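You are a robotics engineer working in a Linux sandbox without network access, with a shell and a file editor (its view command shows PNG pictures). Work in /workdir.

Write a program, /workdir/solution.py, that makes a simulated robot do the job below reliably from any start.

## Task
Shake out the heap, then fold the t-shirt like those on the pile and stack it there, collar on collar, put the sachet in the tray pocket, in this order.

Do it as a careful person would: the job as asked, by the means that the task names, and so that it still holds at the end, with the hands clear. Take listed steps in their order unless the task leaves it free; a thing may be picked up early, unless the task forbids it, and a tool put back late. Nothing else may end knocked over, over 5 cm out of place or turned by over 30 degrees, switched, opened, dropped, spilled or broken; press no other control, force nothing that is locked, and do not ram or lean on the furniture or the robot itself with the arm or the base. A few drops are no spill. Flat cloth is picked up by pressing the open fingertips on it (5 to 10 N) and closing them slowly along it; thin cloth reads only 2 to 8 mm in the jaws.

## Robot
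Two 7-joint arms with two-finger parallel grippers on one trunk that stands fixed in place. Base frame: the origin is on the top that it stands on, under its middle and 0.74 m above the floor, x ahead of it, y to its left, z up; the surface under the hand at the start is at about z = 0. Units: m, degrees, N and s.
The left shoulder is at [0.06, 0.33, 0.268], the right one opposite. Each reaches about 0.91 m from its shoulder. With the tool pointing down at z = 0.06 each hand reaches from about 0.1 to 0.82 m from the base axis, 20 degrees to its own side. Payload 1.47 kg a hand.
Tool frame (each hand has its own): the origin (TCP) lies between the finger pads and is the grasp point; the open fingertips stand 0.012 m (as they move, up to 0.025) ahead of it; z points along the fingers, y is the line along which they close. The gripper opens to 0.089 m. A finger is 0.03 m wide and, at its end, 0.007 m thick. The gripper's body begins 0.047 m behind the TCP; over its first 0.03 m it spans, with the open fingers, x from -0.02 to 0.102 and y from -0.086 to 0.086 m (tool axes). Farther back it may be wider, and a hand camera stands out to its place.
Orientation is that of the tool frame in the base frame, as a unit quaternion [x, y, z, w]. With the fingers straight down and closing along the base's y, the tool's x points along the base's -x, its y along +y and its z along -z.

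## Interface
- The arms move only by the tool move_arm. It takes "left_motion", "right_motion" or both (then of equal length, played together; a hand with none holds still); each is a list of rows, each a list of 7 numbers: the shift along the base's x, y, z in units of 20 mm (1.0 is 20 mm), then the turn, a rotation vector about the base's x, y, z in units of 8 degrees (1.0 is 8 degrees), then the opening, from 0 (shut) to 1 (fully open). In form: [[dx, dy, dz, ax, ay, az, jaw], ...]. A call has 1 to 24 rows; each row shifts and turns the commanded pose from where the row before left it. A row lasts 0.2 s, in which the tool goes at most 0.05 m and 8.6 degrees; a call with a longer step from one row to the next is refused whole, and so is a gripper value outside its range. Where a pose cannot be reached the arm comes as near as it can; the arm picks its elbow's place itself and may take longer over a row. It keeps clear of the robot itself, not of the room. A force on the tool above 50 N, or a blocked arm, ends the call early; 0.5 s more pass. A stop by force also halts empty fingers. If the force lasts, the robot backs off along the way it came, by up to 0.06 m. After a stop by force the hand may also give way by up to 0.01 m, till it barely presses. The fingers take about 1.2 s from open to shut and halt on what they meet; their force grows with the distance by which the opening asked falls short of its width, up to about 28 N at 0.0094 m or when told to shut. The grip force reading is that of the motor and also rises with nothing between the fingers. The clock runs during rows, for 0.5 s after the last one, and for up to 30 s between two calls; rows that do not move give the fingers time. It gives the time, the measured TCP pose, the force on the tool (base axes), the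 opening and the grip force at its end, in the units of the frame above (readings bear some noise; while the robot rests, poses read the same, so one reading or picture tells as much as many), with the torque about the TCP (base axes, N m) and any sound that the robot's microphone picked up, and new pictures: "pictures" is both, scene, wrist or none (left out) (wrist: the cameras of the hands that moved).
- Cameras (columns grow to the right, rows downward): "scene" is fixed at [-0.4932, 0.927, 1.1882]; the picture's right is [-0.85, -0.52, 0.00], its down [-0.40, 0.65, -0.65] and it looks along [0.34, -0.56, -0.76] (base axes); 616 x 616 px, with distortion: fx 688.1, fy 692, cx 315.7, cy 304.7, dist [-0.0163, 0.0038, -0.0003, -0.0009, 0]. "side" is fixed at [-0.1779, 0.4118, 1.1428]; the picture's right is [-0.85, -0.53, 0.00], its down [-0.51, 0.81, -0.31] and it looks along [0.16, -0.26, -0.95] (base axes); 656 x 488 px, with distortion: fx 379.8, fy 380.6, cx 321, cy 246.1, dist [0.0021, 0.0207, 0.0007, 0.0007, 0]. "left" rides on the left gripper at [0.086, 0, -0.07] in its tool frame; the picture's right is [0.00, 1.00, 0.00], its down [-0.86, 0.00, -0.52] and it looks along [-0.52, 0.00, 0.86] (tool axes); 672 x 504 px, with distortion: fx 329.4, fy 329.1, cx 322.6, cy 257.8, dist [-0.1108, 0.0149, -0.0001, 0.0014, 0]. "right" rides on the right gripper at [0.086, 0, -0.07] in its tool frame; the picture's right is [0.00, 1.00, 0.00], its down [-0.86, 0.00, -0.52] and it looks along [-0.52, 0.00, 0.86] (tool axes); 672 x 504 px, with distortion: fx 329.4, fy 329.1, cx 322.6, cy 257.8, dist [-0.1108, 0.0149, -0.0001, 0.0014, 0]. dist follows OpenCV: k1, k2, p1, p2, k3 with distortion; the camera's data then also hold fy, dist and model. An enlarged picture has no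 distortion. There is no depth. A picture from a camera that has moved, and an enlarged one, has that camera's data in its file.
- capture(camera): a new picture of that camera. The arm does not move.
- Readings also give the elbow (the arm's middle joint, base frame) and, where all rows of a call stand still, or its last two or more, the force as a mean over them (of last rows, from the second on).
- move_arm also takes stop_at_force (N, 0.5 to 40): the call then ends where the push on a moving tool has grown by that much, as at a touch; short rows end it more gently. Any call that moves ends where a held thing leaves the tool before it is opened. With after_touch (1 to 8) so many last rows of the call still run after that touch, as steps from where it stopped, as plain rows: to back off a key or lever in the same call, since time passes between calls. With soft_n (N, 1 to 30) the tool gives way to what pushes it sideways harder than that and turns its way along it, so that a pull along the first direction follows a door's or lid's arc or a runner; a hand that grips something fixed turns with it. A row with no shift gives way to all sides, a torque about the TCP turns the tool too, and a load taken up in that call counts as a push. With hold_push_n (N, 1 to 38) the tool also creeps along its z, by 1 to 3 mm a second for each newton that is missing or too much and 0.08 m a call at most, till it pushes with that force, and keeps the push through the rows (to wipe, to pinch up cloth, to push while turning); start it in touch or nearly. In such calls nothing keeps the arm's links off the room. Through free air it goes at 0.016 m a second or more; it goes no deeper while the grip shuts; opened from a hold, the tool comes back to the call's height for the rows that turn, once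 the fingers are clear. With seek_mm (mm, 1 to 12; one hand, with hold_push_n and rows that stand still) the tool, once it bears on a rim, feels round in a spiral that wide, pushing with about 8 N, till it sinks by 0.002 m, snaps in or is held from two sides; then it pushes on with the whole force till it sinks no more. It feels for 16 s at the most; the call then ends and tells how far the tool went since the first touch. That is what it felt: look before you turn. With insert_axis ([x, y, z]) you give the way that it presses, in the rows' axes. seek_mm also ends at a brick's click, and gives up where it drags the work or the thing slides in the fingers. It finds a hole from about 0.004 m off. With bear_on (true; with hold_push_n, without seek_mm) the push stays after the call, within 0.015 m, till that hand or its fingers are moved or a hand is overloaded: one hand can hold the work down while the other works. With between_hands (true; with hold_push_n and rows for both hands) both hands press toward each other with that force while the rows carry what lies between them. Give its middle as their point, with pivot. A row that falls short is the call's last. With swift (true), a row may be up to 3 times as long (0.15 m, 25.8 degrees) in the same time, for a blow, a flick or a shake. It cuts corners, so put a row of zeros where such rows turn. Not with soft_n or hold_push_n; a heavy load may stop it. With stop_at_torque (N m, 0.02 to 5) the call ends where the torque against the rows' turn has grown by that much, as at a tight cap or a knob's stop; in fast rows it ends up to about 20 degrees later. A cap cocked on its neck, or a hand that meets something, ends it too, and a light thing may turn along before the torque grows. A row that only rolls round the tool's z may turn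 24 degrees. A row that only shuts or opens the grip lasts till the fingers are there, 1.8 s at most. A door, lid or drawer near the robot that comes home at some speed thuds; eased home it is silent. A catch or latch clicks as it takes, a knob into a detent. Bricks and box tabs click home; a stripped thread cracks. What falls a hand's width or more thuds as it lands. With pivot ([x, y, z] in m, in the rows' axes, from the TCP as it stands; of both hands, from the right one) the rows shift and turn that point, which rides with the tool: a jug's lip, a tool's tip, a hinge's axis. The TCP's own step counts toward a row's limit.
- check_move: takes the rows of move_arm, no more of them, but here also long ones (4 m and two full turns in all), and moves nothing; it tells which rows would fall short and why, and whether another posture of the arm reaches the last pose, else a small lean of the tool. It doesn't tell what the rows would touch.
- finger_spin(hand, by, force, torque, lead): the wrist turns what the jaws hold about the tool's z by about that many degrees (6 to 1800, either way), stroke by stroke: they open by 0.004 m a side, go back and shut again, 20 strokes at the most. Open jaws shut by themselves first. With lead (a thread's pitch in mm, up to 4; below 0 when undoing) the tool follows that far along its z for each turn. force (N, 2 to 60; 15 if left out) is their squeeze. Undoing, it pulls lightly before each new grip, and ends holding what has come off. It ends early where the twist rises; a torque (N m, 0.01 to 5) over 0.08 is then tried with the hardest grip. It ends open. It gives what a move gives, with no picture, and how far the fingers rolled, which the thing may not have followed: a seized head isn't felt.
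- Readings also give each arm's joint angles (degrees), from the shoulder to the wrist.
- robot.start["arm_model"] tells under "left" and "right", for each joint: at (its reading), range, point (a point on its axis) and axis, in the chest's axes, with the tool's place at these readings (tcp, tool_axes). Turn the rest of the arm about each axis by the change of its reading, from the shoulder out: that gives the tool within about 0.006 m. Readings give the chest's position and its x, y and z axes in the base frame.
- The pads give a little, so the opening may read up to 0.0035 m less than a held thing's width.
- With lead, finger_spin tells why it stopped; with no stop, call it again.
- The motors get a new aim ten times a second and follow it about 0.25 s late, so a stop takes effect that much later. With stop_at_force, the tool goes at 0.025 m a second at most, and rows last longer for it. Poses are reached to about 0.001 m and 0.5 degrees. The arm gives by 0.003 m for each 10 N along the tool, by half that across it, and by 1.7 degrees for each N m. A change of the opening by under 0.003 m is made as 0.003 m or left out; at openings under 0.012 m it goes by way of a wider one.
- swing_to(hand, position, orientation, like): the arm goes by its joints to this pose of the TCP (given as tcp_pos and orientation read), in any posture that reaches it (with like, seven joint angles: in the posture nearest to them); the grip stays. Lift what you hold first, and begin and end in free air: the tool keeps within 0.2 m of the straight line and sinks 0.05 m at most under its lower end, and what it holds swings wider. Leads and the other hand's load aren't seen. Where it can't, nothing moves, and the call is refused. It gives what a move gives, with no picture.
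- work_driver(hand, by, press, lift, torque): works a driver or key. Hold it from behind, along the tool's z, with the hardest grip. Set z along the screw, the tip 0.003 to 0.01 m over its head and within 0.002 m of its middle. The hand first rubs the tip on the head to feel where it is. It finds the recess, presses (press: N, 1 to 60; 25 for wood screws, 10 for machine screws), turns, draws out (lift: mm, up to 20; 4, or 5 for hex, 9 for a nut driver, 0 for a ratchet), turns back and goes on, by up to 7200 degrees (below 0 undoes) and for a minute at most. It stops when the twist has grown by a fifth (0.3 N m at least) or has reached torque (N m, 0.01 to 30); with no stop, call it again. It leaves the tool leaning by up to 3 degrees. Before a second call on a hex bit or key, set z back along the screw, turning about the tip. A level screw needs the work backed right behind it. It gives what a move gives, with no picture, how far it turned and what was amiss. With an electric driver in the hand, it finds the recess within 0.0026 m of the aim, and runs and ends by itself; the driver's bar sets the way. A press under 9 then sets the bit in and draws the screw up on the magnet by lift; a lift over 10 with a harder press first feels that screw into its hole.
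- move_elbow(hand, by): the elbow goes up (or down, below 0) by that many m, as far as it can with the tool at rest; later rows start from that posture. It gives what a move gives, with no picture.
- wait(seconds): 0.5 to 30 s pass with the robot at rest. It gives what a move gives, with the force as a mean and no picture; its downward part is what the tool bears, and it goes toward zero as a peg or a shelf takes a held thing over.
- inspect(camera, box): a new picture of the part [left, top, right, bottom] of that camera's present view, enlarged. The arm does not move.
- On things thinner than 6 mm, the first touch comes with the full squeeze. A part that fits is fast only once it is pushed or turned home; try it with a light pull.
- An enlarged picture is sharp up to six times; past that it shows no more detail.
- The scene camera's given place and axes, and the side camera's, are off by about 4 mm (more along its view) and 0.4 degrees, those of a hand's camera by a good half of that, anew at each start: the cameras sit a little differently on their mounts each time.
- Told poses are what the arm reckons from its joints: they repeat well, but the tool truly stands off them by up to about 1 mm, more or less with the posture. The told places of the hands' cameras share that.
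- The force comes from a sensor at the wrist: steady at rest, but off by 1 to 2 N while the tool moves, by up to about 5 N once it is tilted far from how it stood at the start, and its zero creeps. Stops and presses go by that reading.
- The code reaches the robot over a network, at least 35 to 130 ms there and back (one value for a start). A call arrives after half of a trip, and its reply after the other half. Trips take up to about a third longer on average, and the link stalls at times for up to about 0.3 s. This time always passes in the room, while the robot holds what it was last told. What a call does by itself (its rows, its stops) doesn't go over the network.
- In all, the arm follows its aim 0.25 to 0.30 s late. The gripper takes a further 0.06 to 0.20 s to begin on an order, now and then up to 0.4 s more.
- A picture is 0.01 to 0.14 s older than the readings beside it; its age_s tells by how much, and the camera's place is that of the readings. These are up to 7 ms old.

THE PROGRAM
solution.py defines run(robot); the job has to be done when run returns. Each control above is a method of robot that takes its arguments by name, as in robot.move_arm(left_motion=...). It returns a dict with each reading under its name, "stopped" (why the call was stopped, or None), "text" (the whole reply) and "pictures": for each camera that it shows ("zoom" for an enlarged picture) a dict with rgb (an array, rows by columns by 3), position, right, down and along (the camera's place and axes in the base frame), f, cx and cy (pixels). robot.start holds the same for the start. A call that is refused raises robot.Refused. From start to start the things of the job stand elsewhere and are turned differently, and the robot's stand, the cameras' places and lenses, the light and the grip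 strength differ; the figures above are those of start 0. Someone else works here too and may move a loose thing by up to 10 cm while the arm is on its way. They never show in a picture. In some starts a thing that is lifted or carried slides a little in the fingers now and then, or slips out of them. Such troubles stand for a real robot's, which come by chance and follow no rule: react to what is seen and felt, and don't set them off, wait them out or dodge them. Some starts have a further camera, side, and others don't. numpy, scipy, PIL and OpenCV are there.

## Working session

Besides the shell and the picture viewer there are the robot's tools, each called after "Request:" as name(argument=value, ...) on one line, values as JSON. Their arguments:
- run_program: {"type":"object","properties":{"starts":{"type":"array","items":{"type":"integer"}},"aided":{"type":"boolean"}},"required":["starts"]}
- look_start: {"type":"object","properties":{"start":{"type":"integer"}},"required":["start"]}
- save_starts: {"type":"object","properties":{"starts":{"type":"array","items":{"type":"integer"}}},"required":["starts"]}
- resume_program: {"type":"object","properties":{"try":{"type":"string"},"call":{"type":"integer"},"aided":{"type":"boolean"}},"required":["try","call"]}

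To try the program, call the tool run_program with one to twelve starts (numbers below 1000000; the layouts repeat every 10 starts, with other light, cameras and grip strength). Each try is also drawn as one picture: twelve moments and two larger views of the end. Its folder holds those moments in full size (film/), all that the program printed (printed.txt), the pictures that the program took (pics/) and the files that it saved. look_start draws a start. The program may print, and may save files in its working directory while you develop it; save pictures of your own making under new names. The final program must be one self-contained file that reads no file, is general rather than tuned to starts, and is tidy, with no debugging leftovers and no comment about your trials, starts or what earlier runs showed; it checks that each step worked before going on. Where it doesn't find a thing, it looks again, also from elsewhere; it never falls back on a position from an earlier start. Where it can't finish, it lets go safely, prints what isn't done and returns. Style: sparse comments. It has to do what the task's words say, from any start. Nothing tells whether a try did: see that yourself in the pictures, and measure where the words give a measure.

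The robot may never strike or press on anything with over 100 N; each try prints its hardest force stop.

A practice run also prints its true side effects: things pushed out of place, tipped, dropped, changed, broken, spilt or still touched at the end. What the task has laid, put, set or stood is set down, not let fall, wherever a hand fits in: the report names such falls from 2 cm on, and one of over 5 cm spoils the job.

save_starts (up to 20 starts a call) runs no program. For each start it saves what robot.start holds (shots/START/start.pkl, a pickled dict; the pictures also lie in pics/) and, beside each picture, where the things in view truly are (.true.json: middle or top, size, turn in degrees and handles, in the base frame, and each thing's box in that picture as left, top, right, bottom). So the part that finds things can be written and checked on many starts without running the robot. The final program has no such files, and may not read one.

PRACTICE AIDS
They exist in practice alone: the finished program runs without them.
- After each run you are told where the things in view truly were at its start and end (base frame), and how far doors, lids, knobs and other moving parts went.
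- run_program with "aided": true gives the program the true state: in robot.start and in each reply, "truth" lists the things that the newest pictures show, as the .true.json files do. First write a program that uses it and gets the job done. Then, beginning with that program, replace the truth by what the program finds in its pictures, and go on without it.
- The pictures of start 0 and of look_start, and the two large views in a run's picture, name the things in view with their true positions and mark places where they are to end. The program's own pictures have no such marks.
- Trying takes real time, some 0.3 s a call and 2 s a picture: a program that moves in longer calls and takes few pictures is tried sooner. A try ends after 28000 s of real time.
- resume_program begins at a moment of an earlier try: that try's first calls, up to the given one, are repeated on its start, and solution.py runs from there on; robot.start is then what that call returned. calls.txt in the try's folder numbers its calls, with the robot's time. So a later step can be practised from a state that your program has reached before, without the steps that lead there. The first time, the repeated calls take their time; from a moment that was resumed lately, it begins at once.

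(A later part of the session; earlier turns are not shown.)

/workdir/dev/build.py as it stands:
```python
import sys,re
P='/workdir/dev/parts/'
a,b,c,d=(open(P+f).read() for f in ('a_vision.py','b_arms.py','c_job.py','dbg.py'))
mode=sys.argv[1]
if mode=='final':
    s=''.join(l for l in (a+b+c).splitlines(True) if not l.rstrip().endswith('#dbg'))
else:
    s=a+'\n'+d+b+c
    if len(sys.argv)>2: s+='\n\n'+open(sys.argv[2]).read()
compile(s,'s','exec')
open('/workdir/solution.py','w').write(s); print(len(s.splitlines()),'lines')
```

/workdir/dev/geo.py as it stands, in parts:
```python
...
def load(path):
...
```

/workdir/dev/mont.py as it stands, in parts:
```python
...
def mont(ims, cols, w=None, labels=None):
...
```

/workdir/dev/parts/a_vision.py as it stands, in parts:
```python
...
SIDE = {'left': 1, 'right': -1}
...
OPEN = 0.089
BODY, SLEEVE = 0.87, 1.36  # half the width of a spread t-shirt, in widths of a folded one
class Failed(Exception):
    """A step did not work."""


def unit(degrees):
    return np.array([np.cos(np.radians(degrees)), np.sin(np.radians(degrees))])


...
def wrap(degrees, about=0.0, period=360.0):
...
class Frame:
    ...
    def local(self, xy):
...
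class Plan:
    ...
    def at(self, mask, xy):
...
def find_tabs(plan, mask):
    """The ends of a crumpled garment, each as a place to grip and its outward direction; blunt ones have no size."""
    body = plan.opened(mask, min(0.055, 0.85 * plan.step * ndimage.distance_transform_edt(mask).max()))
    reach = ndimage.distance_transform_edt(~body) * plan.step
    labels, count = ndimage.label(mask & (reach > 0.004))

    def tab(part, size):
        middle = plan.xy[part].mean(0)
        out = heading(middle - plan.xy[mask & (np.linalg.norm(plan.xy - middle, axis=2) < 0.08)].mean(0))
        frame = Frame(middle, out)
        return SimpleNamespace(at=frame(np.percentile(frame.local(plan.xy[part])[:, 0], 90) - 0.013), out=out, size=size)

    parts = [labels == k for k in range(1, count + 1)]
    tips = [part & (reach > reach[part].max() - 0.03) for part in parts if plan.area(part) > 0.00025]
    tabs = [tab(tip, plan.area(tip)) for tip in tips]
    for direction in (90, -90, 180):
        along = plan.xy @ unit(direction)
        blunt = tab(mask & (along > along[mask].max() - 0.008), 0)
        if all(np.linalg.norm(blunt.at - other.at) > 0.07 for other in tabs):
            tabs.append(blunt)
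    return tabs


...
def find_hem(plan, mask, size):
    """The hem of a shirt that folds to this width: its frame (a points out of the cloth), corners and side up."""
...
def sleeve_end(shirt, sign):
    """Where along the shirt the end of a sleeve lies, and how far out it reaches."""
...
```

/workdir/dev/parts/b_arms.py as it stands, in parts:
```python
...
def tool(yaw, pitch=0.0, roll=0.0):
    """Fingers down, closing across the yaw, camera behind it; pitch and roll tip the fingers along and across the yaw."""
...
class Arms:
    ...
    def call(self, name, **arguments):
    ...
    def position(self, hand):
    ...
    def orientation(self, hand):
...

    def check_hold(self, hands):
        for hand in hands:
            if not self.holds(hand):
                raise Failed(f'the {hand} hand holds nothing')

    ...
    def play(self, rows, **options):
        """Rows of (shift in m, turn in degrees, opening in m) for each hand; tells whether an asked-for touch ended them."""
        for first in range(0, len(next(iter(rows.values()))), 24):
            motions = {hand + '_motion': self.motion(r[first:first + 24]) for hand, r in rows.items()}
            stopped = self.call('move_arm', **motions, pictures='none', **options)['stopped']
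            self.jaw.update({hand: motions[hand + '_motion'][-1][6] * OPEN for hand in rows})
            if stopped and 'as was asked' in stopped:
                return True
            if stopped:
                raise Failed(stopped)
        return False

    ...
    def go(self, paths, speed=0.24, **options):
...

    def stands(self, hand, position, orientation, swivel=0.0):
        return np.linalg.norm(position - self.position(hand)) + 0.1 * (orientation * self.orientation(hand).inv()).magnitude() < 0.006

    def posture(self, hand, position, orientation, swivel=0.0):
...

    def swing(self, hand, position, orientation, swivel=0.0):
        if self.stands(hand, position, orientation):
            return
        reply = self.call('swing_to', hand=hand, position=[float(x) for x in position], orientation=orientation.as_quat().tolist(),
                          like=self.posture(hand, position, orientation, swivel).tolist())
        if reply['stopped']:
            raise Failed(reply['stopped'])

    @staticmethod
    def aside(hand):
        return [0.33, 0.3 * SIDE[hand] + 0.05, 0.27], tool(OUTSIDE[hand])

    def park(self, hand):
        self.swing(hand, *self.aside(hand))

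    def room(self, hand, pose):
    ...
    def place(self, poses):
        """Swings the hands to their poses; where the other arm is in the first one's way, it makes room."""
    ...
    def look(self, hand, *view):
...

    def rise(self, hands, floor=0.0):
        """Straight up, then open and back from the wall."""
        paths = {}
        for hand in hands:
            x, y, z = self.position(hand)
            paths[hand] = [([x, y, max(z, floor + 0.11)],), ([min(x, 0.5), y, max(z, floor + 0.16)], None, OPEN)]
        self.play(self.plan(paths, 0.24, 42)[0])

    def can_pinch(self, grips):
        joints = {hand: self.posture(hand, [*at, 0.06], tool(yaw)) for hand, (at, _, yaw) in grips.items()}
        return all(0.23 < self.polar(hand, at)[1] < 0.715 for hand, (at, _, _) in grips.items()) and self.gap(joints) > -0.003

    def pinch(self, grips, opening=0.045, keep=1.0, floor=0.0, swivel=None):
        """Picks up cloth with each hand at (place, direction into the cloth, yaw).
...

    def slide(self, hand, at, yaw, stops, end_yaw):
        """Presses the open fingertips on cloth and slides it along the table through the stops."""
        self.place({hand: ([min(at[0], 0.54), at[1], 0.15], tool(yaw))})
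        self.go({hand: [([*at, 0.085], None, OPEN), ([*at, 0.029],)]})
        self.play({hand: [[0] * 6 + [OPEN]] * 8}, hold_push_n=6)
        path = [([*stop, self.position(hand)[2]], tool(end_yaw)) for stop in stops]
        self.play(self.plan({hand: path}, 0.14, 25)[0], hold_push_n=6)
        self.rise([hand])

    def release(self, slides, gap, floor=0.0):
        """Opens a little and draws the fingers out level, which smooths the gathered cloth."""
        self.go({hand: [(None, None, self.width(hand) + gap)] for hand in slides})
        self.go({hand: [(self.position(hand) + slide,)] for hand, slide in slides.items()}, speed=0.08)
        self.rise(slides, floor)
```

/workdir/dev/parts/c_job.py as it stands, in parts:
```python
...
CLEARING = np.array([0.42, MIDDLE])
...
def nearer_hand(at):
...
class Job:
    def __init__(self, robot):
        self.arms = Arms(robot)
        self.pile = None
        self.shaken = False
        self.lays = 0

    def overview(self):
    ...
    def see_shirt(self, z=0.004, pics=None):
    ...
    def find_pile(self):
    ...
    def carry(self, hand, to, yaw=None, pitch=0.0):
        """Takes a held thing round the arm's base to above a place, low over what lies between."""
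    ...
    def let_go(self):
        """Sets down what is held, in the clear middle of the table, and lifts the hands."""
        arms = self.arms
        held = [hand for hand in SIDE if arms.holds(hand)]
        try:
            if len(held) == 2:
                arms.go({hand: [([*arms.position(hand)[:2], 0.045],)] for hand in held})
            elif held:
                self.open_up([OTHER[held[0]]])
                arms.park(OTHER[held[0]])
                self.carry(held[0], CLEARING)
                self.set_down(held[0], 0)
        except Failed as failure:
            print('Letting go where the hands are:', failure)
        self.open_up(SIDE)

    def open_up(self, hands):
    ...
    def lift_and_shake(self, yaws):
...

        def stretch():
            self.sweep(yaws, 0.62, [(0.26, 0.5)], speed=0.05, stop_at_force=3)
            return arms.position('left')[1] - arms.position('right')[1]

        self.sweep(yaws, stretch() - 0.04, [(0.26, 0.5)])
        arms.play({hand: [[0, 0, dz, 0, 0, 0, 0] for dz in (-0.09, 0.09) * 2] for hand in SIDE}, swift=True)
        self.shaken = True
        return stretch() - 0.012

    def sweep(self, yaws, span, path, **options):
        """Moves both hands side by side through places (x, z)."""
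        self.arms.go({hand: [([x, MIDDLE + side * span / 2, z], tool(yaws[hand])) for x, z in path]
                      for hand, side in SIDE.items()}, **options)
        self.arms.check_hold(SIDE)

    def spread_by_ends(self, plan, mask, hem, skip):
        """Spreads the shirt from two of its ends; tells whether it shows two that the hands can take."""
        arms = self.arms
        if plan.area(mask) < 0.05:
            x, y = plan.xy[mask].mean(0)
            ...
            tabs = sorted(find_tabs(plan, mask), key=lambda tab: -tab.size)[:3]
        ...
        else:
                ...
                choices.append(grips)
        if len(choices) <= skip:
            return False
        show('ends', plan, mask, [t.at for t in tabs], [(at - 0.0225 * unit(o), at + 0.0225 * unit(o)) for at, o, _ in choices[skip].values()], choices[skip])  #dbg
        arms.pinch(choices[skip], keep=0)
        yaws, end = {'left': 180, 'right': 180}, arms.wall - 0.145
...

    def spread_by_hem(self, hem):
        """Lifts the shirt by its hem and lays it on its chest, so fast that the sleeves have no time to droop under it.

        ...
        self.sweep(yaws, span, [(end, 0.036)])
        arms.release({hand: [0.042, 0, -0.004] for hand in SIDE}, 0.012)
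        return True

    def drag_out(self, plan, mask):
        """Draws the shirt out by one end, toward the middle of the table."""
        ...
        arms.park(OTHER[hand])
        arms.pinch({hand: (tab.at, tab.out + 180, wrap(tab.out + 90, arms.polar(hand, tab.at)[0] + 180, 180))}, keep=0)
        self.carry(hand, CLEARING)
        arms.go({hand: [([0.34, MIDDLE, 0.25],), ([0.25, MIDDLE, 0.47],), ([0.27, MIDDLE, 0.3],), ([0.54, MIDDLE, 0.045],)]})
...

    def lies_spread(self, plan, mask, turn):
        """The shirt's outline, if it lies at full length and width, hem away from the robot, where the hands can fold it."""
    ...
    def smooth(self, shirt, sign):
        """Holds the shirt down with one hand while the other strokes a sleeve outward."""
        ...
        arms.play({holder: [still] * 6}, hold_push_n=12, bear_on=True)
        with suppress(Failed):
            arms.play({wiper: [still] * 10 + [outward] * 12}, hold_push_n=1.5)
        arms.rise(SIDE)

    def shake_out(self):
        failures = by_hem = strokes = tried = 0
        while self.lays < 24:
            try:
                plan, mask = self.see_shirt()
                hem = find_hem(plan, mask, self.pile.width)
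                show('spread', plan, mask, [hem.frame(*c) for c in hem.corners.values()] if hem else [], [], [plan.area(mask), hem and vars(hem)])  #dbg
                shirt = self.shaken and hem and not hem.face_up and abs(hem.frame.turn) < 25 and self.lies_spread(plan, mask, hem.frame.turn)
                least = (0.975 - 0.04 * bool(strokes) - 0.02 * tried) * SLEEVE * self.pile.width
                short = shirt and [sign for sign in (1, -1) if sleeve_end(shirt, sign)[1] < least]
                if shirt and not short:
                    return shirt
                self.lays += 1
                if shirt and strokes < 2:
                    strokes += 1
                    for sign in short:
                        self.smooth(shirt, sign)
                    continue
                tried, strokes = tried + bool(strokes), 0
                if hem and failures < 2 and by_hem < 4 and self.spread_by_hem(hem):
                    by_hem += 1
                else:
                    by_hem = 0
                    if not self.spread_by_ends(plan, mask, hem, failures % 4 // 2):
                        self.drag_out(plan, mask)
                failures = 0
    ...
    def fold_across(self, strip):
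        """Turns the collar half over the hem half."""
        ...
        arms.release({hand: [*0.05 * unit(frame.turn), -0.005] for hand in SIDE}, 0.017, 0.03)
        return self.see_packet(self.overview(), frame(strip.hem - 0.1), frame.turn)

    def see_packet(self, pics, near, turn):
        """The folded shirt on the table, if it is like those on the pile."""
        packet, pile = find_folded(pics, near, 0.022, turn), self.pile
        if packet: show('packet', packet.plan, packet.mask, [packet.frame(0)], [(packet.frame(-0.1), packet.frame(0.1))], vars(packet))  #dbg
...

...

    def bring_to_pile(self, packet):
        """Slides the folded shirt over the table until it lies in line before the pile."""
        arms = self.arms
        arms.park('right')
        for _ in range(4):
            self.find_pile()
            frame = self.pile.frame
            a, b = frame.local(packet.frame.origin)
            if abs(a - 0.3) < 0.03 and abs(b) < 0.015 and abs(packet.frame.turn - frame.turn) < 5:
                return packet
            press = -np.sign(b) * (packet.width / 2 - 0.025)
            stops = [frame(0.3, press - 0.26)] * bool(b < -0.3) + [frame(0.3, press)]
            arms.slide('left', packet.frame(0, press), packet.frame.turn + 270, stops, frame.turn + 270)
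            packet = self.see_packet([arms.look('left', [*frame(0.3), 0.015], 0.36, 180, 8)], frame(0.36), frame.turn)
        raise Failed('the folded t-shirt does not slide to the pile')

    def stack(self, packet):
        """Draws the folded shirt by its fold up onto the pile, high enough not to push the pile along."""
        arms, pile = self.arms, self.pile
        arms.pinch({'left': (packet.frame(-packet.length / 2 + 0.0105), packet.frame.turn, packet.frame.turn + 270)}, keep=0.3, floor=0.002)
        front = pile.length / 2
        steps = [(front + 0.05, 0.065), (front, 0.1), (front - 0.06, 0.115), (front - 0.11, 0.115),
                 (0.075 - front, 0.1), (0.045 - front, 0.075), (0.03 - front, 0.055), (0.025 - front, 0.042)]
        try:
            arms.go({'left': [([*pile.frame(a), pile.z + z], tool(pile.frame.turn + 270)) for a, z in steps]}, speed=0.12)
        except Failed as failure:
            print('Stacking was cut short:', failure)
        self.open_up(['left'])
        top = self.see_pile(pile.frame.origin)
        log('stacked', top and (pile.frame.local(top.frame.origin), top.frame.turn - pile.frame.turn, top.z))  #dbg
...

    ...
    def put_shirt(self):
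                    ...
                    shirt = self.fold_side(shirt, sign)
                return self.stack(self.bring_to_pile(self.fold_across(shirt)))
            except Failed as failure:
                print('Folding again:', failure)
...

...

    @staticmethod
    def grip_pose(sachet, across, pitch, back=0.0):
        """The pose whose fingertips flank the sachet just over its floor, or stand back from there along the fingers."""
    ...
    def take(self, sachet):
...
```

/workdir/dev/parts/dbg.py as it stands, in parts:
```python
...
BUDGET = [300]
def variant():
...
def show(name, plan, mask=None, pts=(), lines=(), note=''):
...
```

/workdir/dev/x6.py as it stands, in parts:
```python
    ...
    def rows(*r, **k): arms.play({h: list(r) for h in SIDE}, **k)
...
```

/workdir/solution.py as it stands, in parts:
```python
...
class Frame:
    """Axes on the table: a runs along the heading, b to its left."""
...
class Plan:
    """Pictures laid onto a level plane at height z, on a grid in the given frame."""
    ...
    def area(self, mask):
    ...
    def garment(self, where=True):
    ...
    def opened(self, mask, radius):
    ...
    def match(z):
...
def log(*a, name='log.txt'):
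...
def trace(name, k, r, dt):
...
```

Request:
resume_program(try="037_start88", call=33)

```text
start 88: the program crashed; ended at 87 s after 10 calls; force stops 0; side effects: cookout tee is still touched; picture: runs/038_start88/film.png
truly, at the start (base frame, m): blue t-shirt middle [0.353, -0.16, 0.028], its own corners (two of the hem, then the upper outer ends) [[0.288, -0.159, 0.002], [0.338, -0.236, 0.002], [0.374, -0.255, 0.001], [0.29, -0.092, 0.001]], the middle of its top edge [0.455, -0.155, 0.002], 20% lying open; sachet middle [0.163, -0.142, 0.011], turned -110.0 degrees; tray pocket top [0.025, 0.549, 0.008], turned 88.0 degrees; crank wheel middle [0.484, 0.2, 0.775], turned -90.0 degrees
truly, at the end (base frame, m): blue t-shirt middle [0.457, 0.009, 0.023], its own corners (two of the hem, then the upper outer ends) [[0.232, 0.111, 0.006], [0.339, -0.121, 0.144], [0.556, -0.204, 0.011], [0.53, 0.226, 0.001]], the middle of its top edge [0.455, 0.002, 0.006], 61% lying open; sachet middle [0.163, -0.142, 0.011], turned -110.0 degrees; tray pocket top [0.025, 0.549, 0.008], turned 88.0 degrees; folded t-shirt middle [0.191, 0.541, 0.039], turned -91.0 degrees; folded t-shirt middle [0.198, 0.541, 0.018], turned -93.0 degrees
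t: 75.8
left_tcp_pos: [0.3351, 0.1618, 0.027]
left_orientation: [0.707, 0.706, 0.019, 0.021]
left_ft_force: [-1.8, 0.6, 7.2]
left_moment: [-0.02, -0.09, 0.02]
left_gripper_width: 0.0075
left_grip_force: 5.1
left_joint angles: [29.6, -2.2, 1.9, 161.6, -4.6, 17.8, 125.9]
left_elbow: [0.0951, 0.3082, 0.5631]
right_tcp_pos: [0.3399, -0.1033, 0.0266]
right_orientation: [0.708, -0.706, 0.021, -0.02]
right_ft_force: [0.6, -0.3, 6.2]
right_moment: [-0.02, -0.04, 0.0]
right_gripper_width: 0.008
right_grip_force: 2.7
right_joint angles: [36.1, 3.7, 3.0, 153.8, -6.8, 20.0, 135.3]
right_elbow: [0.116, -0.
start 75.8 [(7.5, 5.1, np.float64(0.027)), (8.0, 2.7, np.float64(0.0266))]
shut only 76.6 [(7.5, 4.5, np.float64(0.0271)), (8.0, 3.4, np.float64(0.0266))]
up 4 78.2 [(6.7, 3.2, np.float64(0.0285)), (3.5, 19.1, np.float64(0.0284))]
shut only 79.0 [(6.7, 3.2, np.float64(0.0285)), (3.5, 19.5, np.float64(0.0284))]
up 20 80.1 [(6.7, 2.6, np.float64(0.0484)), (3.5, 19.5, np.float64(0.0485))]
shut only 80.9 [(6.7, 2.6, np.float64(0.0486)), (3.5, 19.9, np.float64(0.0482))]
t: 80.9
left_tcp_pos: [0.3339, 0.163, 0.0486]
left_orientation: [0.707, 0.707, 0.018, 0.019]
left_ft_force: [-0.3, 0.2, -0.3]
left_mean force: [-0.37, 0.11, -0.18]
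left_moment: [-0.04, -0.07, 0.01]
left_gripper_width: 0.0067
left_grip_force: 2.6
left_joint angles: [29.8, -7.5, 2.0, 161.5, -3.1, 23.4, 124.6]
left_elbow: [0.0709, 0.322, 0.565]
right_tcp_pos: [0.338, -0.1046, 0.0482]
right_orientatio
up 120 82.1 [(6.7, 2.0, np.float64(0.1682)), (3.5, 19.6, np.float64(0.168))]
wait 83.4 [(6.7, 2.4, np.float64(0.1685)), (3.5, 19.8, np.float64(0.1682))]
wait 84.4 [(6.7, 2.7, np.float64(0.1686)), (3.5, 19.3, np.float64(0.1682))]
wait 85.5 [(6.7, 2.3, np.float64(0.1686)), (3.5, 19.3, np.float64(0.1682))]
Traceback (most recent call last):
  File "solution.py", line 1213, in run
    rows([0] * 6 + [0.004]); say('ask 4')
    ~~~~^^^^^^^^^^^^^^^^^^^
  File "solution.py", line 1201, in rows
    def rows(*r, **k): arms.play({h: list(r) for h in SIDE}, **k)
                       ~~~~~~~~~^^^^^^^^^^^^^^^^^^^^^^^^^^^^^^^^^
  File "solution.py", line 520, in play
    raise Failed(stopped)
<run_path>.Failed: stopped in row 1 (left hand): the held thing left the tool; the commanded pose is now the measured one
```

```bash
cd /workdir; HW=520,560 python dev/sq.py 'spread' 7 280 '037_start82' '037_start88' '037_start86'
```

```text
52
```

View /workdir/view/a.jpg

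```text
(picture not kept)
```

```bash
cd /workdir; for s in 81 83; do grep -A1 -E "^@(5[5-9]|6[0-9]|7[0-2]) (swing|refused|side|tight|park)" runs/037_start$s/trace.txt | grep -v "^--" | cut -c1-150 | sed 's/real=[0-9.]*//; s/w=.*F=\[[^]]*\]//'; echo; done; grep -h refused runs/02[5-9]*/log.txt runs/037*/log.txt
```

```text
@55 swing_to t=109.2 
     l [0.3026, 0.16, 0.4152]  q=[51, -52, 1, 136, -23, 77, 53]
@56 swing_to t=111.0 
     r [0.3024, -0.099, 0.4157]  q=[59, -42, 2, 130, -26, 76, 63]
@58 side -1 {right: [0.214, 0.127], left: [-0.081, 0.204]}
@59 swing_to t=116.9 
     r [0.5395, -0.1222, 0.1497]  q=[-5, 16, 29, 113, -6, 52, -156]
@59 refused swing_to left [0.289, -0.215, 0.150] it found no way there; nothing moved
@59 FAILED it found no way there; nothing moved
@62 swing_to t=123.9 
     r [0.3024, -0.1, 0.4156]  q=[59, -42, 2, 130, -26, 76, 63]
@64 side -1 {right: [0.214, 0.127], left: [-0.082, 0.204]}
@65 swing_to t=129.8 
     r [0.5396, -0.1223, 0.1497]  q=[-5, 16, 30, 113, -6, 52, -156]
@66 swing_to t=133.8 
     l [0.2888, -0.2153, 0.1496]  q=[64, 30, 5, 89, -4, 64, -107]

@55 swing_to t=111.4 
     r [0.2881, -0.112, 0.1497]  q=[42, -24, 1, 154, 1, 50, 41]
@56 swing_to t=112.8 
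     l [0.2838, 0.1182, 0.1501]  q=[43, -26, 1, 156, 0, 51, 45]
@61 swing_to t=124.0 
     l [0.3027, 0.1601, 0.4151]  q=[51, -52, 2, 136, -24, 77, 53]
@62 swing_to t=125.7 
     r [0.3023, -0.1001, 0.4161]  q=[59, -42, 1, 130, -26, 77, 63]
@64 side -1 {right: [0.212, 0.127], left: [-0.081, 0.213]}
@65 swing_to t=131.6 
     r [0.54, -0.1186, 0.1498]  q=[-5, 16, 30, 112, -7, 52, -153]
@65 refused swing_to left [0.277, -0.209, 0.150] it found no way there; nothing moved
@65 FAILED it found no way there; nothing moved
@68 swing_to t=138.8 
     r [0.3025, -0.1, 0.4153]  q=[59, -42, 2, 130, -26, 76, 63]
@70 side -1 {right: [0.212, 0.127], left: [-0.081, 0.213]}
@71 swing_to t=144.7 
     r [0.5395, -0.1191, 0.1496]  q=[-5, 16, 30, 113, -7, 52, -153]
@72 swing_to t=148.7 
     l [0.2771, -0.2093, 0.1498]  q=[66, 28, 3, 92, -3, 63, -109]

@106 refused swing_to left [0.303, 0.160, 0.415] it found no way there; nothing moved
@59 refused swing_to left [0.289, -0.215, 0.150] it found no way there; nothing moved
@65 refused swing_to left [0.284, -0.212, 0.150] it found no way there; nothing moved
@65 refused swing_to left [0.277, -0.209, 0.150] it found no way there; nothing moved
@188 refused swing_to left [0.303, 0.160, 0.415] it found no way there; nothing moved
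```

```bash
cd /workdir; python dev/build.py dev; cat > dev/t2.py <<'E'
import sys,glob,re
sys.path[:0]=['/workdir','/workdir/dev']
from solution import *
from geo import load
for d in sorted(glob.glob('/workdir/runs/037_*')+glob.glob('/workdir/runs/025_*')):
    f=[x for x in sorted(glob.glob(d+'/pics/*.png')) if '/000_' not in x]
    t=open(d+'/log.txt').read()
    pic=load(f[6])
    plan=Plan([pic],Frame((0,0)),(0.07,0.76),(-0.5,0.3),0.012); mask=plan.garment()
    body = plan.opened(mask, min(0.055, 0.85 * plan.step * ndimage.distance_transform_edt(mask).max()))
    reach = ndimage.distance_transform_edt(~body) * plan.step
    labels, count = ndimage.label(mask & (reach > 0.004))
    o=[]
    for k in range(1,count+1):
        p=labels==k
        if plan.area(p)>0.00025: o.append((np.round(plan.xy[p].mean(0)-plan.xy[mask].mean(0),2).tolist(),round(reach[p].max(),3),round(plan.area(p)*1e4,1)))
    print(d[-7:],f[6][-13:],o)
E
python dev/t2.py 2>&1 | sed 's/np.float64//g'
```

```text
1194 lines
start70 016_right.png [([-0.09, -0.01], (0.015), (3.4)), ([-0.07, 0.08], (0.024), (7.9)), ([-0.05, -0.08], (0.016), (3.2)), ([0.01, -0.1], (0.024), (8.1)), ([0.09, -0.02], (0.043), (19.6))]
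start71 016_right.png [([-0.08, 0.06], (0.024), (7.7)), ([-0.08, -0.03], (0.015), (3.5)), ([-0.03, -0.09], (0.016), (3.1)), ([0.03, -0.1], (0.024), (8.1)), ([0.1, -0.01], (0.041), (18.2))]
start72 015_right.png [([-0.09, 0.0], (0.016), (3.6)), ([-0.05, 0.09], (0.024), (7.7)), ([-0.06, -0.07], (0.016), (3.1)), ([-0.01, -0.1], (0.026), (8.3)), ([0.09, -0.04], (0.043), (18.8))]
start73 016_right.png [([-0.09, -0.01], (0.015), (3.3)), ([-0.07, 0.08], (0.024), (7.6)), ([-0.05, -0.08], (0.016), (3.1)), ([0.0, -0.1], (0.024), (7.8)), ([0.09, -0.03], (0.042), (18.4))]
start74 015_right.png [([-0.09, -0.02], (0.015), (3.3)), ([-0.07, 0.08], (0.025), (8.3)), ([-0.04, -0.08], (0.016), (3.2)), ([0.01, -0.1], (0.025), (8.2)), ([0.1, -0.02], (0.042), (18.8))]
start75 016_right.png [([-0.09, -0.01], (0.015), (3.2)), ([-0.06, 0.08], (0.023), (7.7)), ([-0.05, -0.07], (0.016), (3.3)), ([0.0, -0.1], (0.024), (7.8)), ([0.09, -0.03], (0.042), (18.0))]
start76 016_right.png [([-0.09, -0.02], (0.015), (3.6)), ([-0.07, 0.08], (0.025), (8.1)), ([-0.04, -0.08], (0.016), (3.4)), ([0.01, -0.1], (0.025), (8.3)), ([0.09, -0.02], (0.043), (19.1))]
start77 016_right.png [([-0.09, -0.0], (0.015), (3.4)), ([-0.06, 0.09], (0.024), (8.3)), ([-0.06, -0.07], (0.016), (3.2)), ([-0.0, -0.1], (0.025), (8.4)), ([0.09, -0.04], (0.043), (20.0))]
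start78 016_right.png [([-0.09, 0.06], (0.024), (7.7)), ([-0.08, -0.03], (0.014), (3.3)), ([-0.03, -0.09], (0.016), (2.8)), ([0.03, -0.09], (0.025), (8.3)), ([0.1, -0.0], (0.041), (18.3))]
start79 015_right.png [([-0.09, 0.05], (0.025), (7.9)), ([-0.08, -0.04], (0.015), (3.9)), ([-0.02, -0.09], (0.016), (3.6)), ([0.04, -0.09], (0.026), (9.1)), ([0.1, 0.01], (0.041), (18.8))]
start80 016_right.png [([-0.09, -0.01], (0.014), (3.1)), ([-0.07, 0.08], (0.024), (7.7)), ([-0.05, -0.08], (0.016), (3.2)), ([0.01, -0.1], (0.023), (8.0)), ([0.1, -0.02], (0.041), (18.9))]
start81 016_right.png [([-0.08, 0.06], (0.024), (8.0)), ([-0.08, -0.03], (0.015), (3.8)), ([-0.03, -0.09], (0.017), (3.4)), ([0.03, -0.1], (0.024), (8.2)), ([0.1, -0.01], (0.04), (18.2))]
start82 016_right.png [([-0.09, 0.0], (0.016), (3.6)), ([-0.06, -0.07], (0.017), (3.6)), ([-0.05, 0.09], (0.023), (7.7)), ([-0.01, -0.1], (0.026), (8.8)), ([0.09, -0.04], (0.043), (19.8))]
start83 016_right.png [([-0.09, -0.01], (0.015), (3.4)), ([-0.07, 0.08], (0.022), (6.9)), ([-0.05, -0.08], (0.016), (3.0)), ([0.0, -0.1], (0.023), (7.4)), ([0.09, -0.03], (0.041), (17.6))]
start84 016_right.png [([-0.09, -0.02], (0.015), (3.4)), ([-0.07, 0.08], (0.024), (7.8)), ([-0.04, -0.08], (0.016), (3.2)), ([0.01, -0.1], (0.025), (8.4)), ([0.1, -0.02], (0.042), (18.6))]
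start85 016_right.png [([-0.09, -0.01], (0.014), (3.2)), ([-0.06, 0.09], (0.023), (7.6)), ([-0.05, -0.08], (0.017), (3.5)), ([0.0, -0.1], (0.025), (8.3)), ([0.09, -0.03], (0.042), (19.0))]
start86 015_right.png [([-0.09, -0.02], (0.015), (3.5)), ([-0.07, 0.08], (0.025), (8.0)), ([-0.04, -0.08], (0.016), (3.2)), ([0.01, -0.1], (0.024), (8.2)), ([0.1, -0.02], (0.042), (18.9))]
start87 016_right.png [([-0.09, -0.0], (0.015), (3.6)), ([-0.06, 0.09], (0.023), (7.8)), ([-0.06, -0.07], (0.016), (3.1)), ([-0.0, -0.1], (0.024), (7.9)), ([0.09, -0.04], (0.043), (19.0))]
start88 015_right.png [([-0.09, 0.06], (0.023), (7.5)), ([-0.08, -0.03], (0.015), (3.9)), ([-0.03, -0.09], (0.015), (2.8)), ([0.03, -0.09], (0.025), (8.3)), ([0.1, -0.0], (0.04), (17.7))]
start89 016_right.png [([-0.09, 0.05], (0.025), (8.1)), ([-0.08, -0.04], (0.015), (3.8)), ([-0.02, -0.09], (0.017), (3.4)), ([0.04, -0.09], (0.026), (9.0)), ([0.1, 0.01], (0.042), (19.2))]
start90 016_right.png [([-0.09, -0.01], (0.014), (3.1)), ([-0.07, 0.08], (0.024), (7.9)), ([-0.05, -0.08], (0.016), (3.1)), ([0.01, -0.1], (0.023), (8.1)), ([0.1, -0.02], (0.042), (19.4))]
start91 015_right.png [([-0.08, 0.06], (0.025), (8.1)), ([-0.08, -0.03], (0.016), (3.8)), ([-0.03, -0.09], (0.016), (3.1)), ([0.03, -0.1], (0.024), (8.4)), ([0.1, -0.01], (0.041), (18.7))]
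```

```bash
cd /workdir; cp -r dev/parts dev/parts_v5; cat > dev/ed.py <<'E'
class Ed:
    def __init__(s,n): s.p='/workdir/dev/parts/'+n; s.s=open(s.p).read()
    def rep(s,a,b,n=1):
        assert s.s.count(a)==n,(s.s.count(a),a)
        s.s=s.s.replace(a,b)
    def between(s,a,b,new):
        i=s.s.index(a); j=s.s.index(b,i); s.s=s.s[:i]+new+s.s[j:]
    def save(s): open(s.p,'w').write(s.s)
E
python - <<'E'
import sys; sys.path.insert(0,'/workdir/dev')
from ed import Ed
e=Ed('a_vision.py')
e.rep('''    """A step did not work."""
''','''    """A step did not work."""


class Slipped(Failed):
    """A move was cut short because something left the fingers."""
''')
e.rep("90) - 0.013), out=out","90) - 0.0095), out=out")
e.rep("for direction in (90, -90, 180):","for direction in (45, -45, 90, -90, 180):")
e.save()

e=Ed('b_arms.py')
e.rep("""            if stopped:
                raise Failed(stopped)
        return False""","""            if stopped:
                raise (Slipped if 'left the tool' in stopped else Failed)(stopped)
        return False""")
e.between("    def swing(self","    @staticmethod\n    def aside",'''    def swing(self, hand, position, orientation, swivel=0.0):
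        def to(at):
            return self.call('swing_to', hand=hand, position=[float(x) for x in at], orientation=orientation.as_quat().tolist(),
                             like=self.posture(hand, at, orientation, swivel).tolist())['stopped']

        if self.stands(hand, position, orientation):
            return
        try:
            stopped = to(position)
        except Failed:
            stopped = to((self.position(hand) + position) / 2) or to(position)
        if stopped:
            raise Failed(stopped)

''')
e.rep("def stands(self, hand, position, orientation, swivel=0.0):","def stands(self, hand, position, orientation):")
e.between("    def rise(self","    def can_pinch",'''    def rise(self, hands, floor=0.0):
        """Straight up, then open and back from the wall; cloth that clings to a finger may drop off on the way."""
        for _ in range(3):
            paths = {}
            for hand in hands:
                x, y, z = self.position(hand)
                paths[hand] = [([x, y, max(z, floor + 0.11)],), ([min(x, 0.5), y, max(z, floor + 0.16)], None, OPEN)]
            with suppress(Slipped):
                self.play(self.plan(paths, 0.24, 42)[0])
                return

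''')
e.between("    def slide(self","    def release(self",'''    def slide(self, hand, at, yaw, stops, end_yaw):
        """Presses the open fingertips on cloth and slides it along the table through the stops; gives the way it went."""
        self.place({hand: ([min(at[0], 0.54), at[1], 0.15], tool(yaw))})
        self.go({hand: [([*at, 0.085], None, OPEN), ([*at, 0.029],)]})
        with suppress(Slipped):
            self.play({hand: [[0] * 6 + [OPEN]] * 8}, hold_push_n=6)
            path = [([*stop, self.position(hand)[2]], tool(end_yaw)) for stop in stops]
            self.play(self.plan({hand: path}, 0.14, 25)[0], hold_push_n=6)
        way = self.position(hand)[:2] - at
        self.rise([hand])
        return way

''')
e.rep("""        self.go({hand: [(self.position(hand) + slide,)] for hand, slide in slides.items()}, speed=0.08)
""","""        with suppress(Slipped):
            self.go({hand: [(self.position(hand) + slide,)] for hand, slide in slides.items()}, speed=0.08)
""")
e.rep("""    def check_hold(self""","""    def grips_hard(self, hand):
        return self.now[hand + '_grip_force'] > 8

    def check_hold(self""")
e.save()

e=Ed('c_job.py')
e.rep("""        self.shaken = False
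        self.lays = 0
""","""        self.shaken = self.may_stroke = False
        self.lays, self.neighbour = 0, -1
""")
e.between("        def stretch():","    def sweep(self",'''        def stretch():
            pull = 3 if all(map(arms.grips_hard, SIDE)) else 2
            log('pull', pull)  #dbg
            self.sweep(yaws, 0.62, [(0.26, 0.5)], speed=0.05, stop_at_force=pull)
            return arms.position('left')[1] - arms.position('right')[1] - 0.004 * pull

        self.sweep(yaws, stretch() - 0.028, [(0.26, 0.5)])
        arms.play({hand: [[0, 0, dz, 0, 0, 0, 0] for dz in (-0.09, 0.09) * 2] for hand in SIDE}, swift=True)
        self.shaken = True
        return stretch()

''')
e.between("    def spread_by_ends(self","        if len(choices) <= skip:",'''    def pairs_of_ends(self, plan, mask, hem):
        """Ends of the shirt for the left and the right hand, the best pair first."""
        if plan.area(mask) < 0.05:
            x, y = plan.xy[mask].mean(0)
            plan, mask = self.see_shirt(0.012, [self.arms.look(nearer_hand((x, y)), [min(x, 0.36), max(y - 0.03, -0.28), 0], 0.5)])
            self.dbg = plan, mask  #dbg
            tabs = sorted(find_tabs(plan, mask), key=lambda tab: -tab.size)[:3]
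            return sorted(permutations(tabs, 2), key=lambda pair: (not all(tab.size for tab in pair), pair[1].at[1] - pair[0].at[1]))
        self.dbg = plan, mask  #dbg
        tabs = find_tabs(plan, mask)
        if hem:
            # Laid by one side, the shirt comes down turned over, with its hem where both hands reach it.
            corner = min(tabs, key=lambda tab: np.linalg.norm(tab.at - hem.frame(*hem.corners[1])) + 0.05 * (not tab.size))
            others = sorted((tab for tab in tabs if hem.frame.local(tab.at)[0] < -0.06),
                            key=lambda tab: (not tab.size, abs(np.linalg.norm(tab.at - corner.at) - 1.7 * self.pile.width)))
        else:
            # What trailed last hung lowest and is a true corner; it is paired with each of the held ends in turn.
            corner = min(tabs, key=lambda tab: tab.at[0] + 0.05 * (not tab.size))
            others = sorted(tabs, key=lambda tab: -tab.at @ [1, self.neighbour])
            self.neighbour *= -1
        return [pair for other in others if other is not corner
                for pair in sorted(permutations((corner, other)), key=lambda pair: pair[1].at[1] - pair[0].at[1])]

    def spread_by_ends(self, pairs, skip):
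        """Spreads the shirt from two of its ends; tells whether there are two that the hands can take."""
        arms, choices = self.arms, []
        for left, right in pairs:
            yaw = wrap(right.out + 90, 180, 180)
            grips = {'right': (right.at, right.out + 180, max(yaw, 190) if right.at[1] < -0.3 else yaw),
                     'left': (left.at, left.out + 180, wrap(left.out + 90, 200, 180))}
            if np.linalg.norm(left.at - right.at) > 0.15 and left.at[1] > right.at[1] - 0.1 and arms.can_pinch(grips):
                choices.append(grips)
''')
e.rep("show('ends', plan, mask, [t.at for t in tabs], [(at - 0.0225 * unit(o), at + 0.0225 * unit(o))","show('ends', *self.dbg, [t.at for pair in pairs for t in pair], [(at - 0.019 * unit(o), at + 0.019 * unit(o))")
e.rep("arms.pinch(choices[skip], keep=0)","arms.pinch(choices[skip], 0.038, keep=0)")
e.rep("180, 180))}, keep=0)\n        self.carry(hand, CLEARING)","180, 180))}, 0.038, keep=0)\n        self.carry(hand, CLEARING)")
e.rep("""for hand in SIDE}, 0.012)
        return True""","""for hand in SIDE}, 0.012)
        # Only when lifted straight from its back do the sleeves curl so that they land on top, where a stroke turns them out.
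        self.may_stroke = hem.face_up and abs(turn) < 45
        return True""")
e.rep("with suppress(Failed):\n            arms.play({wiper","with suppress(Slipped):\n            arms.play({wiper")
e.between("    def shake_out(self","            except Failed as failure:\n                print('Shaking",'''    def shake_out(self):
        failures = by_hem = 0
        while self.lays < 24:
            try:
                plan, mask = self.see_shirt()
                hem = find_hem(plan, mask, self.pile.width)
                show('spread', plan, mask, [hem.frame(*c) for c in hem.corners.values()] if hem else [], [], [plan.area(mask), hem and vars(hem)])  #dbg
                shirt = self.shaken and hem and not hem.face_up and abs(hem.frame.turn) < 25 and self.lies_spread(plan, mask, hem.frame.turn)
                curled = shirt and self.may_stroke and [
                    sign for sign in (1, -1) if sleeve_end(shirt, sign)[1] < 0.93 * SLEEVE * self.pile.width]
                self.may_stroke = False
                if shirt and not curled:
                    return shirt
                self.lays += 1
                if shirt:
                    for sign in curled:
                        self.smooth(shirt, sign)
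                elif hem and failures < 2 and by_hem < 4 and self.spread_by_hem(hem):
                    by_hem += 1
                else:
                    by_hem = 0
                    if not self.spread_by_ends(self.pairs_of_ends(plan, mask, hem), failures % 4 // 2):
                        self.drag_out(plan, mask)
                failures = 0
''')
e.rep("return self.see_packet(self.overview(), frame(strip.hem - 0.1), frame.turn)","return self.see_packet(frame(strip.hem - 0.1), frame.turn)")
e.between("    def see_packet(self","        packet, pile = find_folded",'''    def see_packet(self, near, turn):
        """The folded shirt on the table, if it is like those on the pile."""
        pics = self.overview() if near[1] < 0.25 else [self.arms.look('left', [min(near[0], 0.48), near[1], 0.015], 0.36, 180, 8)]
''')
e.between("    def bring_to_pile(self","        front = pile.length / 2",'''    def bring_to_pile(self, packet):
        """Slides the folded shirt over the table until it lies in line before the pile, and takes it by its fold."""
        arms = self.arms
        for _ in range(6):
            arms.park('right')
            self.find_pile()
            frame, near, turn = self.pile.frame, packet.frame.origin, packet.frame.turn
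            a, b = frame.local(near)
            try:
                if abs(a - 0.3) < 0.03 and abs(b) < 0.015 and abs(turn - frame.turn) < 5:
                    return arms.pinch({'left': (packet.frame(0.0105 - packet.length / 2), turn, turn + 270)}, keep=0.3, floor=0.002)
                press = -np.sign(b) * (packet.width / 2 - 0.025)
                stops = [frame(0.3, press - 0.26)] * bool(b < -0.3) + [frame(0.3, press)]
                near = near + arms.slide('left', packet.frame(0, press), turn + 270, stops, frame.turn + 270)
            except Failed as failure:
                print('Bringing the t-shirt to the pile again:', failure)
                self.open_up(['left'])
            packet = self.see_packet(near, frame.turn)
        raise Failed('the folded t-shirt does not slide to the pile')

    def stack(self):
        """Draws the folded shirt up onto the pile, high enough not to push the pile along."""
        arms, pile = self.arms, self.pile
''')
e.rep("""        try:
            arms.go({'left': [([*pile.frame(a), pile.z + z], tool(pile.frame.turn + 270)) for a, z in steps]}, speed=0.12)
        except Failed as failure:
            print('Stacking was cut short:', failure)
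""","""        with suppress(Failed):
            arms.go({'left': [([*pile.frame(a), pile.z + z], tool(pile.frame.turn + 270)) for a, z in steps]}, speed=0.12)
""")
e.rep("                return self.stack(self.bring_to_pile(self.fold_across(shirt)))","                self.bring_to_pile(self.fold_across(shirt))\n                return self.stack()")
e.save()
E
cat > dev/inj.py <<'E'
import inspect
_run, _play, _tabs, _spread = run, Arms.play, find_tabs, Job.lies_spread
FAULTS = dict(hem=('spread_by_hem', 3, 1.0, 'left'), side=('fold_side', 9, 0.5, 'right'), across=('fold_across', 3, 0.5, 'right'),
              climb1=('stack', 1, 0.4, 'left'), climb2=('stack', 1, 0.72, 'left'), sachet=('lay_in', 1, 0.7, 'left'), first=('spread_by_ends', 3, 0.5, 'right'))
def run(robot):
    global find_tabs
    v = variant(); seen = [0]; BUDGET[0] = 330
    def play(self, rows, **k):
        if v in FAULTS and FAULTS[v][0] in [f.function for f in inspect.stack(0)]:
            seen[0] += 1
            _, n, share, hand = FAULTS[v]
            if seen[0] == n:
                m = max(1, int(share * len(rows[hand])))
                _play(self, {h: r[:m] for h, r in rows.items()}, **k)
                _play(self, {hand: [[0] * 6 + [0.04]] * 3}); log('INJECTED')
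                raise Slipped('injected')
        return _play(self, rows, **k)
    Arms.play = play
    if v == 'deep':
        def tabs(plan, mask):
            out = _tabs(plan, mask); seen[0] += 1
            if seen[0] == 1:
                t = max(out, key=lambda t: t.at[1] if t.size else -9); t.at = t.at - 0.015 * unit(t.out)
            return out
        find_tabs = tabs
    def spread(self, *a):
        seen[0] += v in ('relay', 'nowipe')
        if v == 'nowipe': self.may_stroke = False
        s = _spread(self, *a)
        return None if v == 'relay' and seen[0] == 1 else s
    Job.lies_spread = spread
    _run(robot)
E
python dev/build.py dev dev/inj.py; for v in hem side climb1 deep; do TAIL=100000 timeout 280 python dev/replay.py 037_start84 0 $v 2>&1 | grep -E "Trace|Error|INJ|FAILED|stacked|Done|File|variant" | cut -c1-200 | head -12 & done; wait
```

```text
1261 lines
Traceback (most recent call last):
  File "/workdir/dev/replay.py", line 34, in <module>
  File "/workdir/solution.py", line 1261, in run
  File "/workdir/solution.py", line 1223, in run
  File "/workdir/solution.py", line 1086, in put_shirt
  File "/workdir/solution.py", line 941, in shake_out
  File "/workdir/solution.py", line 704, in see_shirt
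  File "/workdir/solution.py", line 701, in overview
  File "/workdir/solution.py", line 618, in picture
  File "/workdir/solution.py", line 459, in call
  File "/workdir/dev/replay.py", line 27, in capture
IndexError: list index out of range
Traceback (most recent call last):
  File "/workdir/dev/replay.py", line 34, in <module>
  File "/workdir/solution.py", line 1261, in run
  File "/workdir/solution.py", line 1223, in run
  File "/workdir/solution.py", line 1086, in put_shirt
  File "/workdir/solution.py", line 941, in shake_out
  File "/workdir/solution.py", line 704, in see_shirt
  File "/workdir/solution.py", line 701, in overview
  File "/workdir/solution.py", line 618, in picture
  File "/workdir/solution.py", line 459, in call
  File "/workdir/dev/replay.py", line 27, in capture
IndexError: list index out of range
Traceback (most recent call last):
  File "/workdir/dev/replay.py", line 34, in <module>
  File "/workdir/solution.py", line 1261, in run
  File "/workdir/solution.py", line 1223, in run
  File "/workdir/solution.py", line 1086, in put_shirt
  File "/workdir/solution.py", line 941, in shake_out
  File "/workdir/solution.py", line 704, in see_shirt
  File "/workdir/solution.py", line 701, in overview
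  File "/workdir/solution.py", line 618, in picture
  File "/workdir/solution.py", line 459, in call
  File "/workdir/dev/replay.py", line 27, in capture
IndexError: list index out of range
Traceback (most recent call last):
  File "/workdir/dev/replay.py", line 34, in <module>
  File "/workdir/solution.py", line 1261, in run
  File "/workdir/solution.py", line 1223, in run
  File "/workdir/solution.py", line 1086, in put_shirt
  File "/workdir/solution.py", line 941, in shake_out
  File "/workdir/solution.py", line 704, in see_shirt
  File "/workdir/solution.py", line 701, in overview
  File "/workdir/solution.py", line 618, in picture
  File "/workdir/solution.py", line 459, in call
  File "/workdir/dev/replay.py", line 27, in capture
IndexError: list index out of range
```

```bash
cd /workdir; cat > dev/t3.py <<'E'
import sys,glob,re,os,pickle
sys.path[:0]=['/workdir','/workdir/dev']; os.makedirs('/tmp/t3',exist_ok=True); os.chdir('/tmp/t3')
for f in glob.glob('*'): os.remove(f)
from solution import *
import solution
from geo import load
from mont import mont
class R: start=pickle.load(open('/workdir/shots/4/start.pkl','rb'))
class Stop(Exception): pass
def states(d):
    f=[x for x in sorted(glob.glob(d+'/pics/*.png')) if '/000_' not in x]
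    k=0; out={}
    for line in open(d+'/trace.txt'):
        if ' capture ' in line: k+=1
        m=re.match(r'@\d+ (d\d+) spread',line)
        if m: out[m.group(1)]=f[k-2:k]
    return out
ims=[];L=[]
for run,keys in (('037_start86','04 06 08 10 12 14 16 18 34'),('037_start88','07 09 11 13 17 25 27 29'),('037_start90','04 06 14 16 18 20'),('037_start91','04 06 21 23'),('037_start82','15 18')):
    S=states('/workdir/runs/'+run)
    for k in keys.split():
        job=Job(R); job.pile=SimpleNamespace(frame=Frame([0.17,0.56]),width=0.18,length=0.226,z=0.045); job.arms.wall=0.7
        plan,mask=job.see_shirt(0.004,[load(x) for x in S['d'+k]])
        hem=find_hem(plan,mask,0.18)
        if plan.area(mask)<0.05: continue
        def pinch(g,*a,**kw): raise Stop(g)
        job.arms.pinch=pinch; lines=[]
        for n in range(1 if hem else 2):
            pairs=job.pairs_of_ends(plan,mask,hem)
            try: job.spread_by_ends(pairs,0)
            except Stop as s:
                g=s.args[0]; lines.append((g['left'][0],g['right'][0]))
        show('x',plan,mask,[t.at for p in pairs for t in p],lines)
        im=cv2.imread(sorted(glob.glob('*_x.jpg'))[-1]); c=np.zeros((540,580,3),np.uint8); im=im[:540,:580]; c[:im.shape[0],:im.shape[1]]=im
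        ims.append(c); L.append(run[-2:]+' '+k+(' hem' if hem else ''))
cv2.imwrite('/workdir/view/a.jpg',mont(ims,7,270,L))
E
python dev/t3.py
```

```text
(no output)
```

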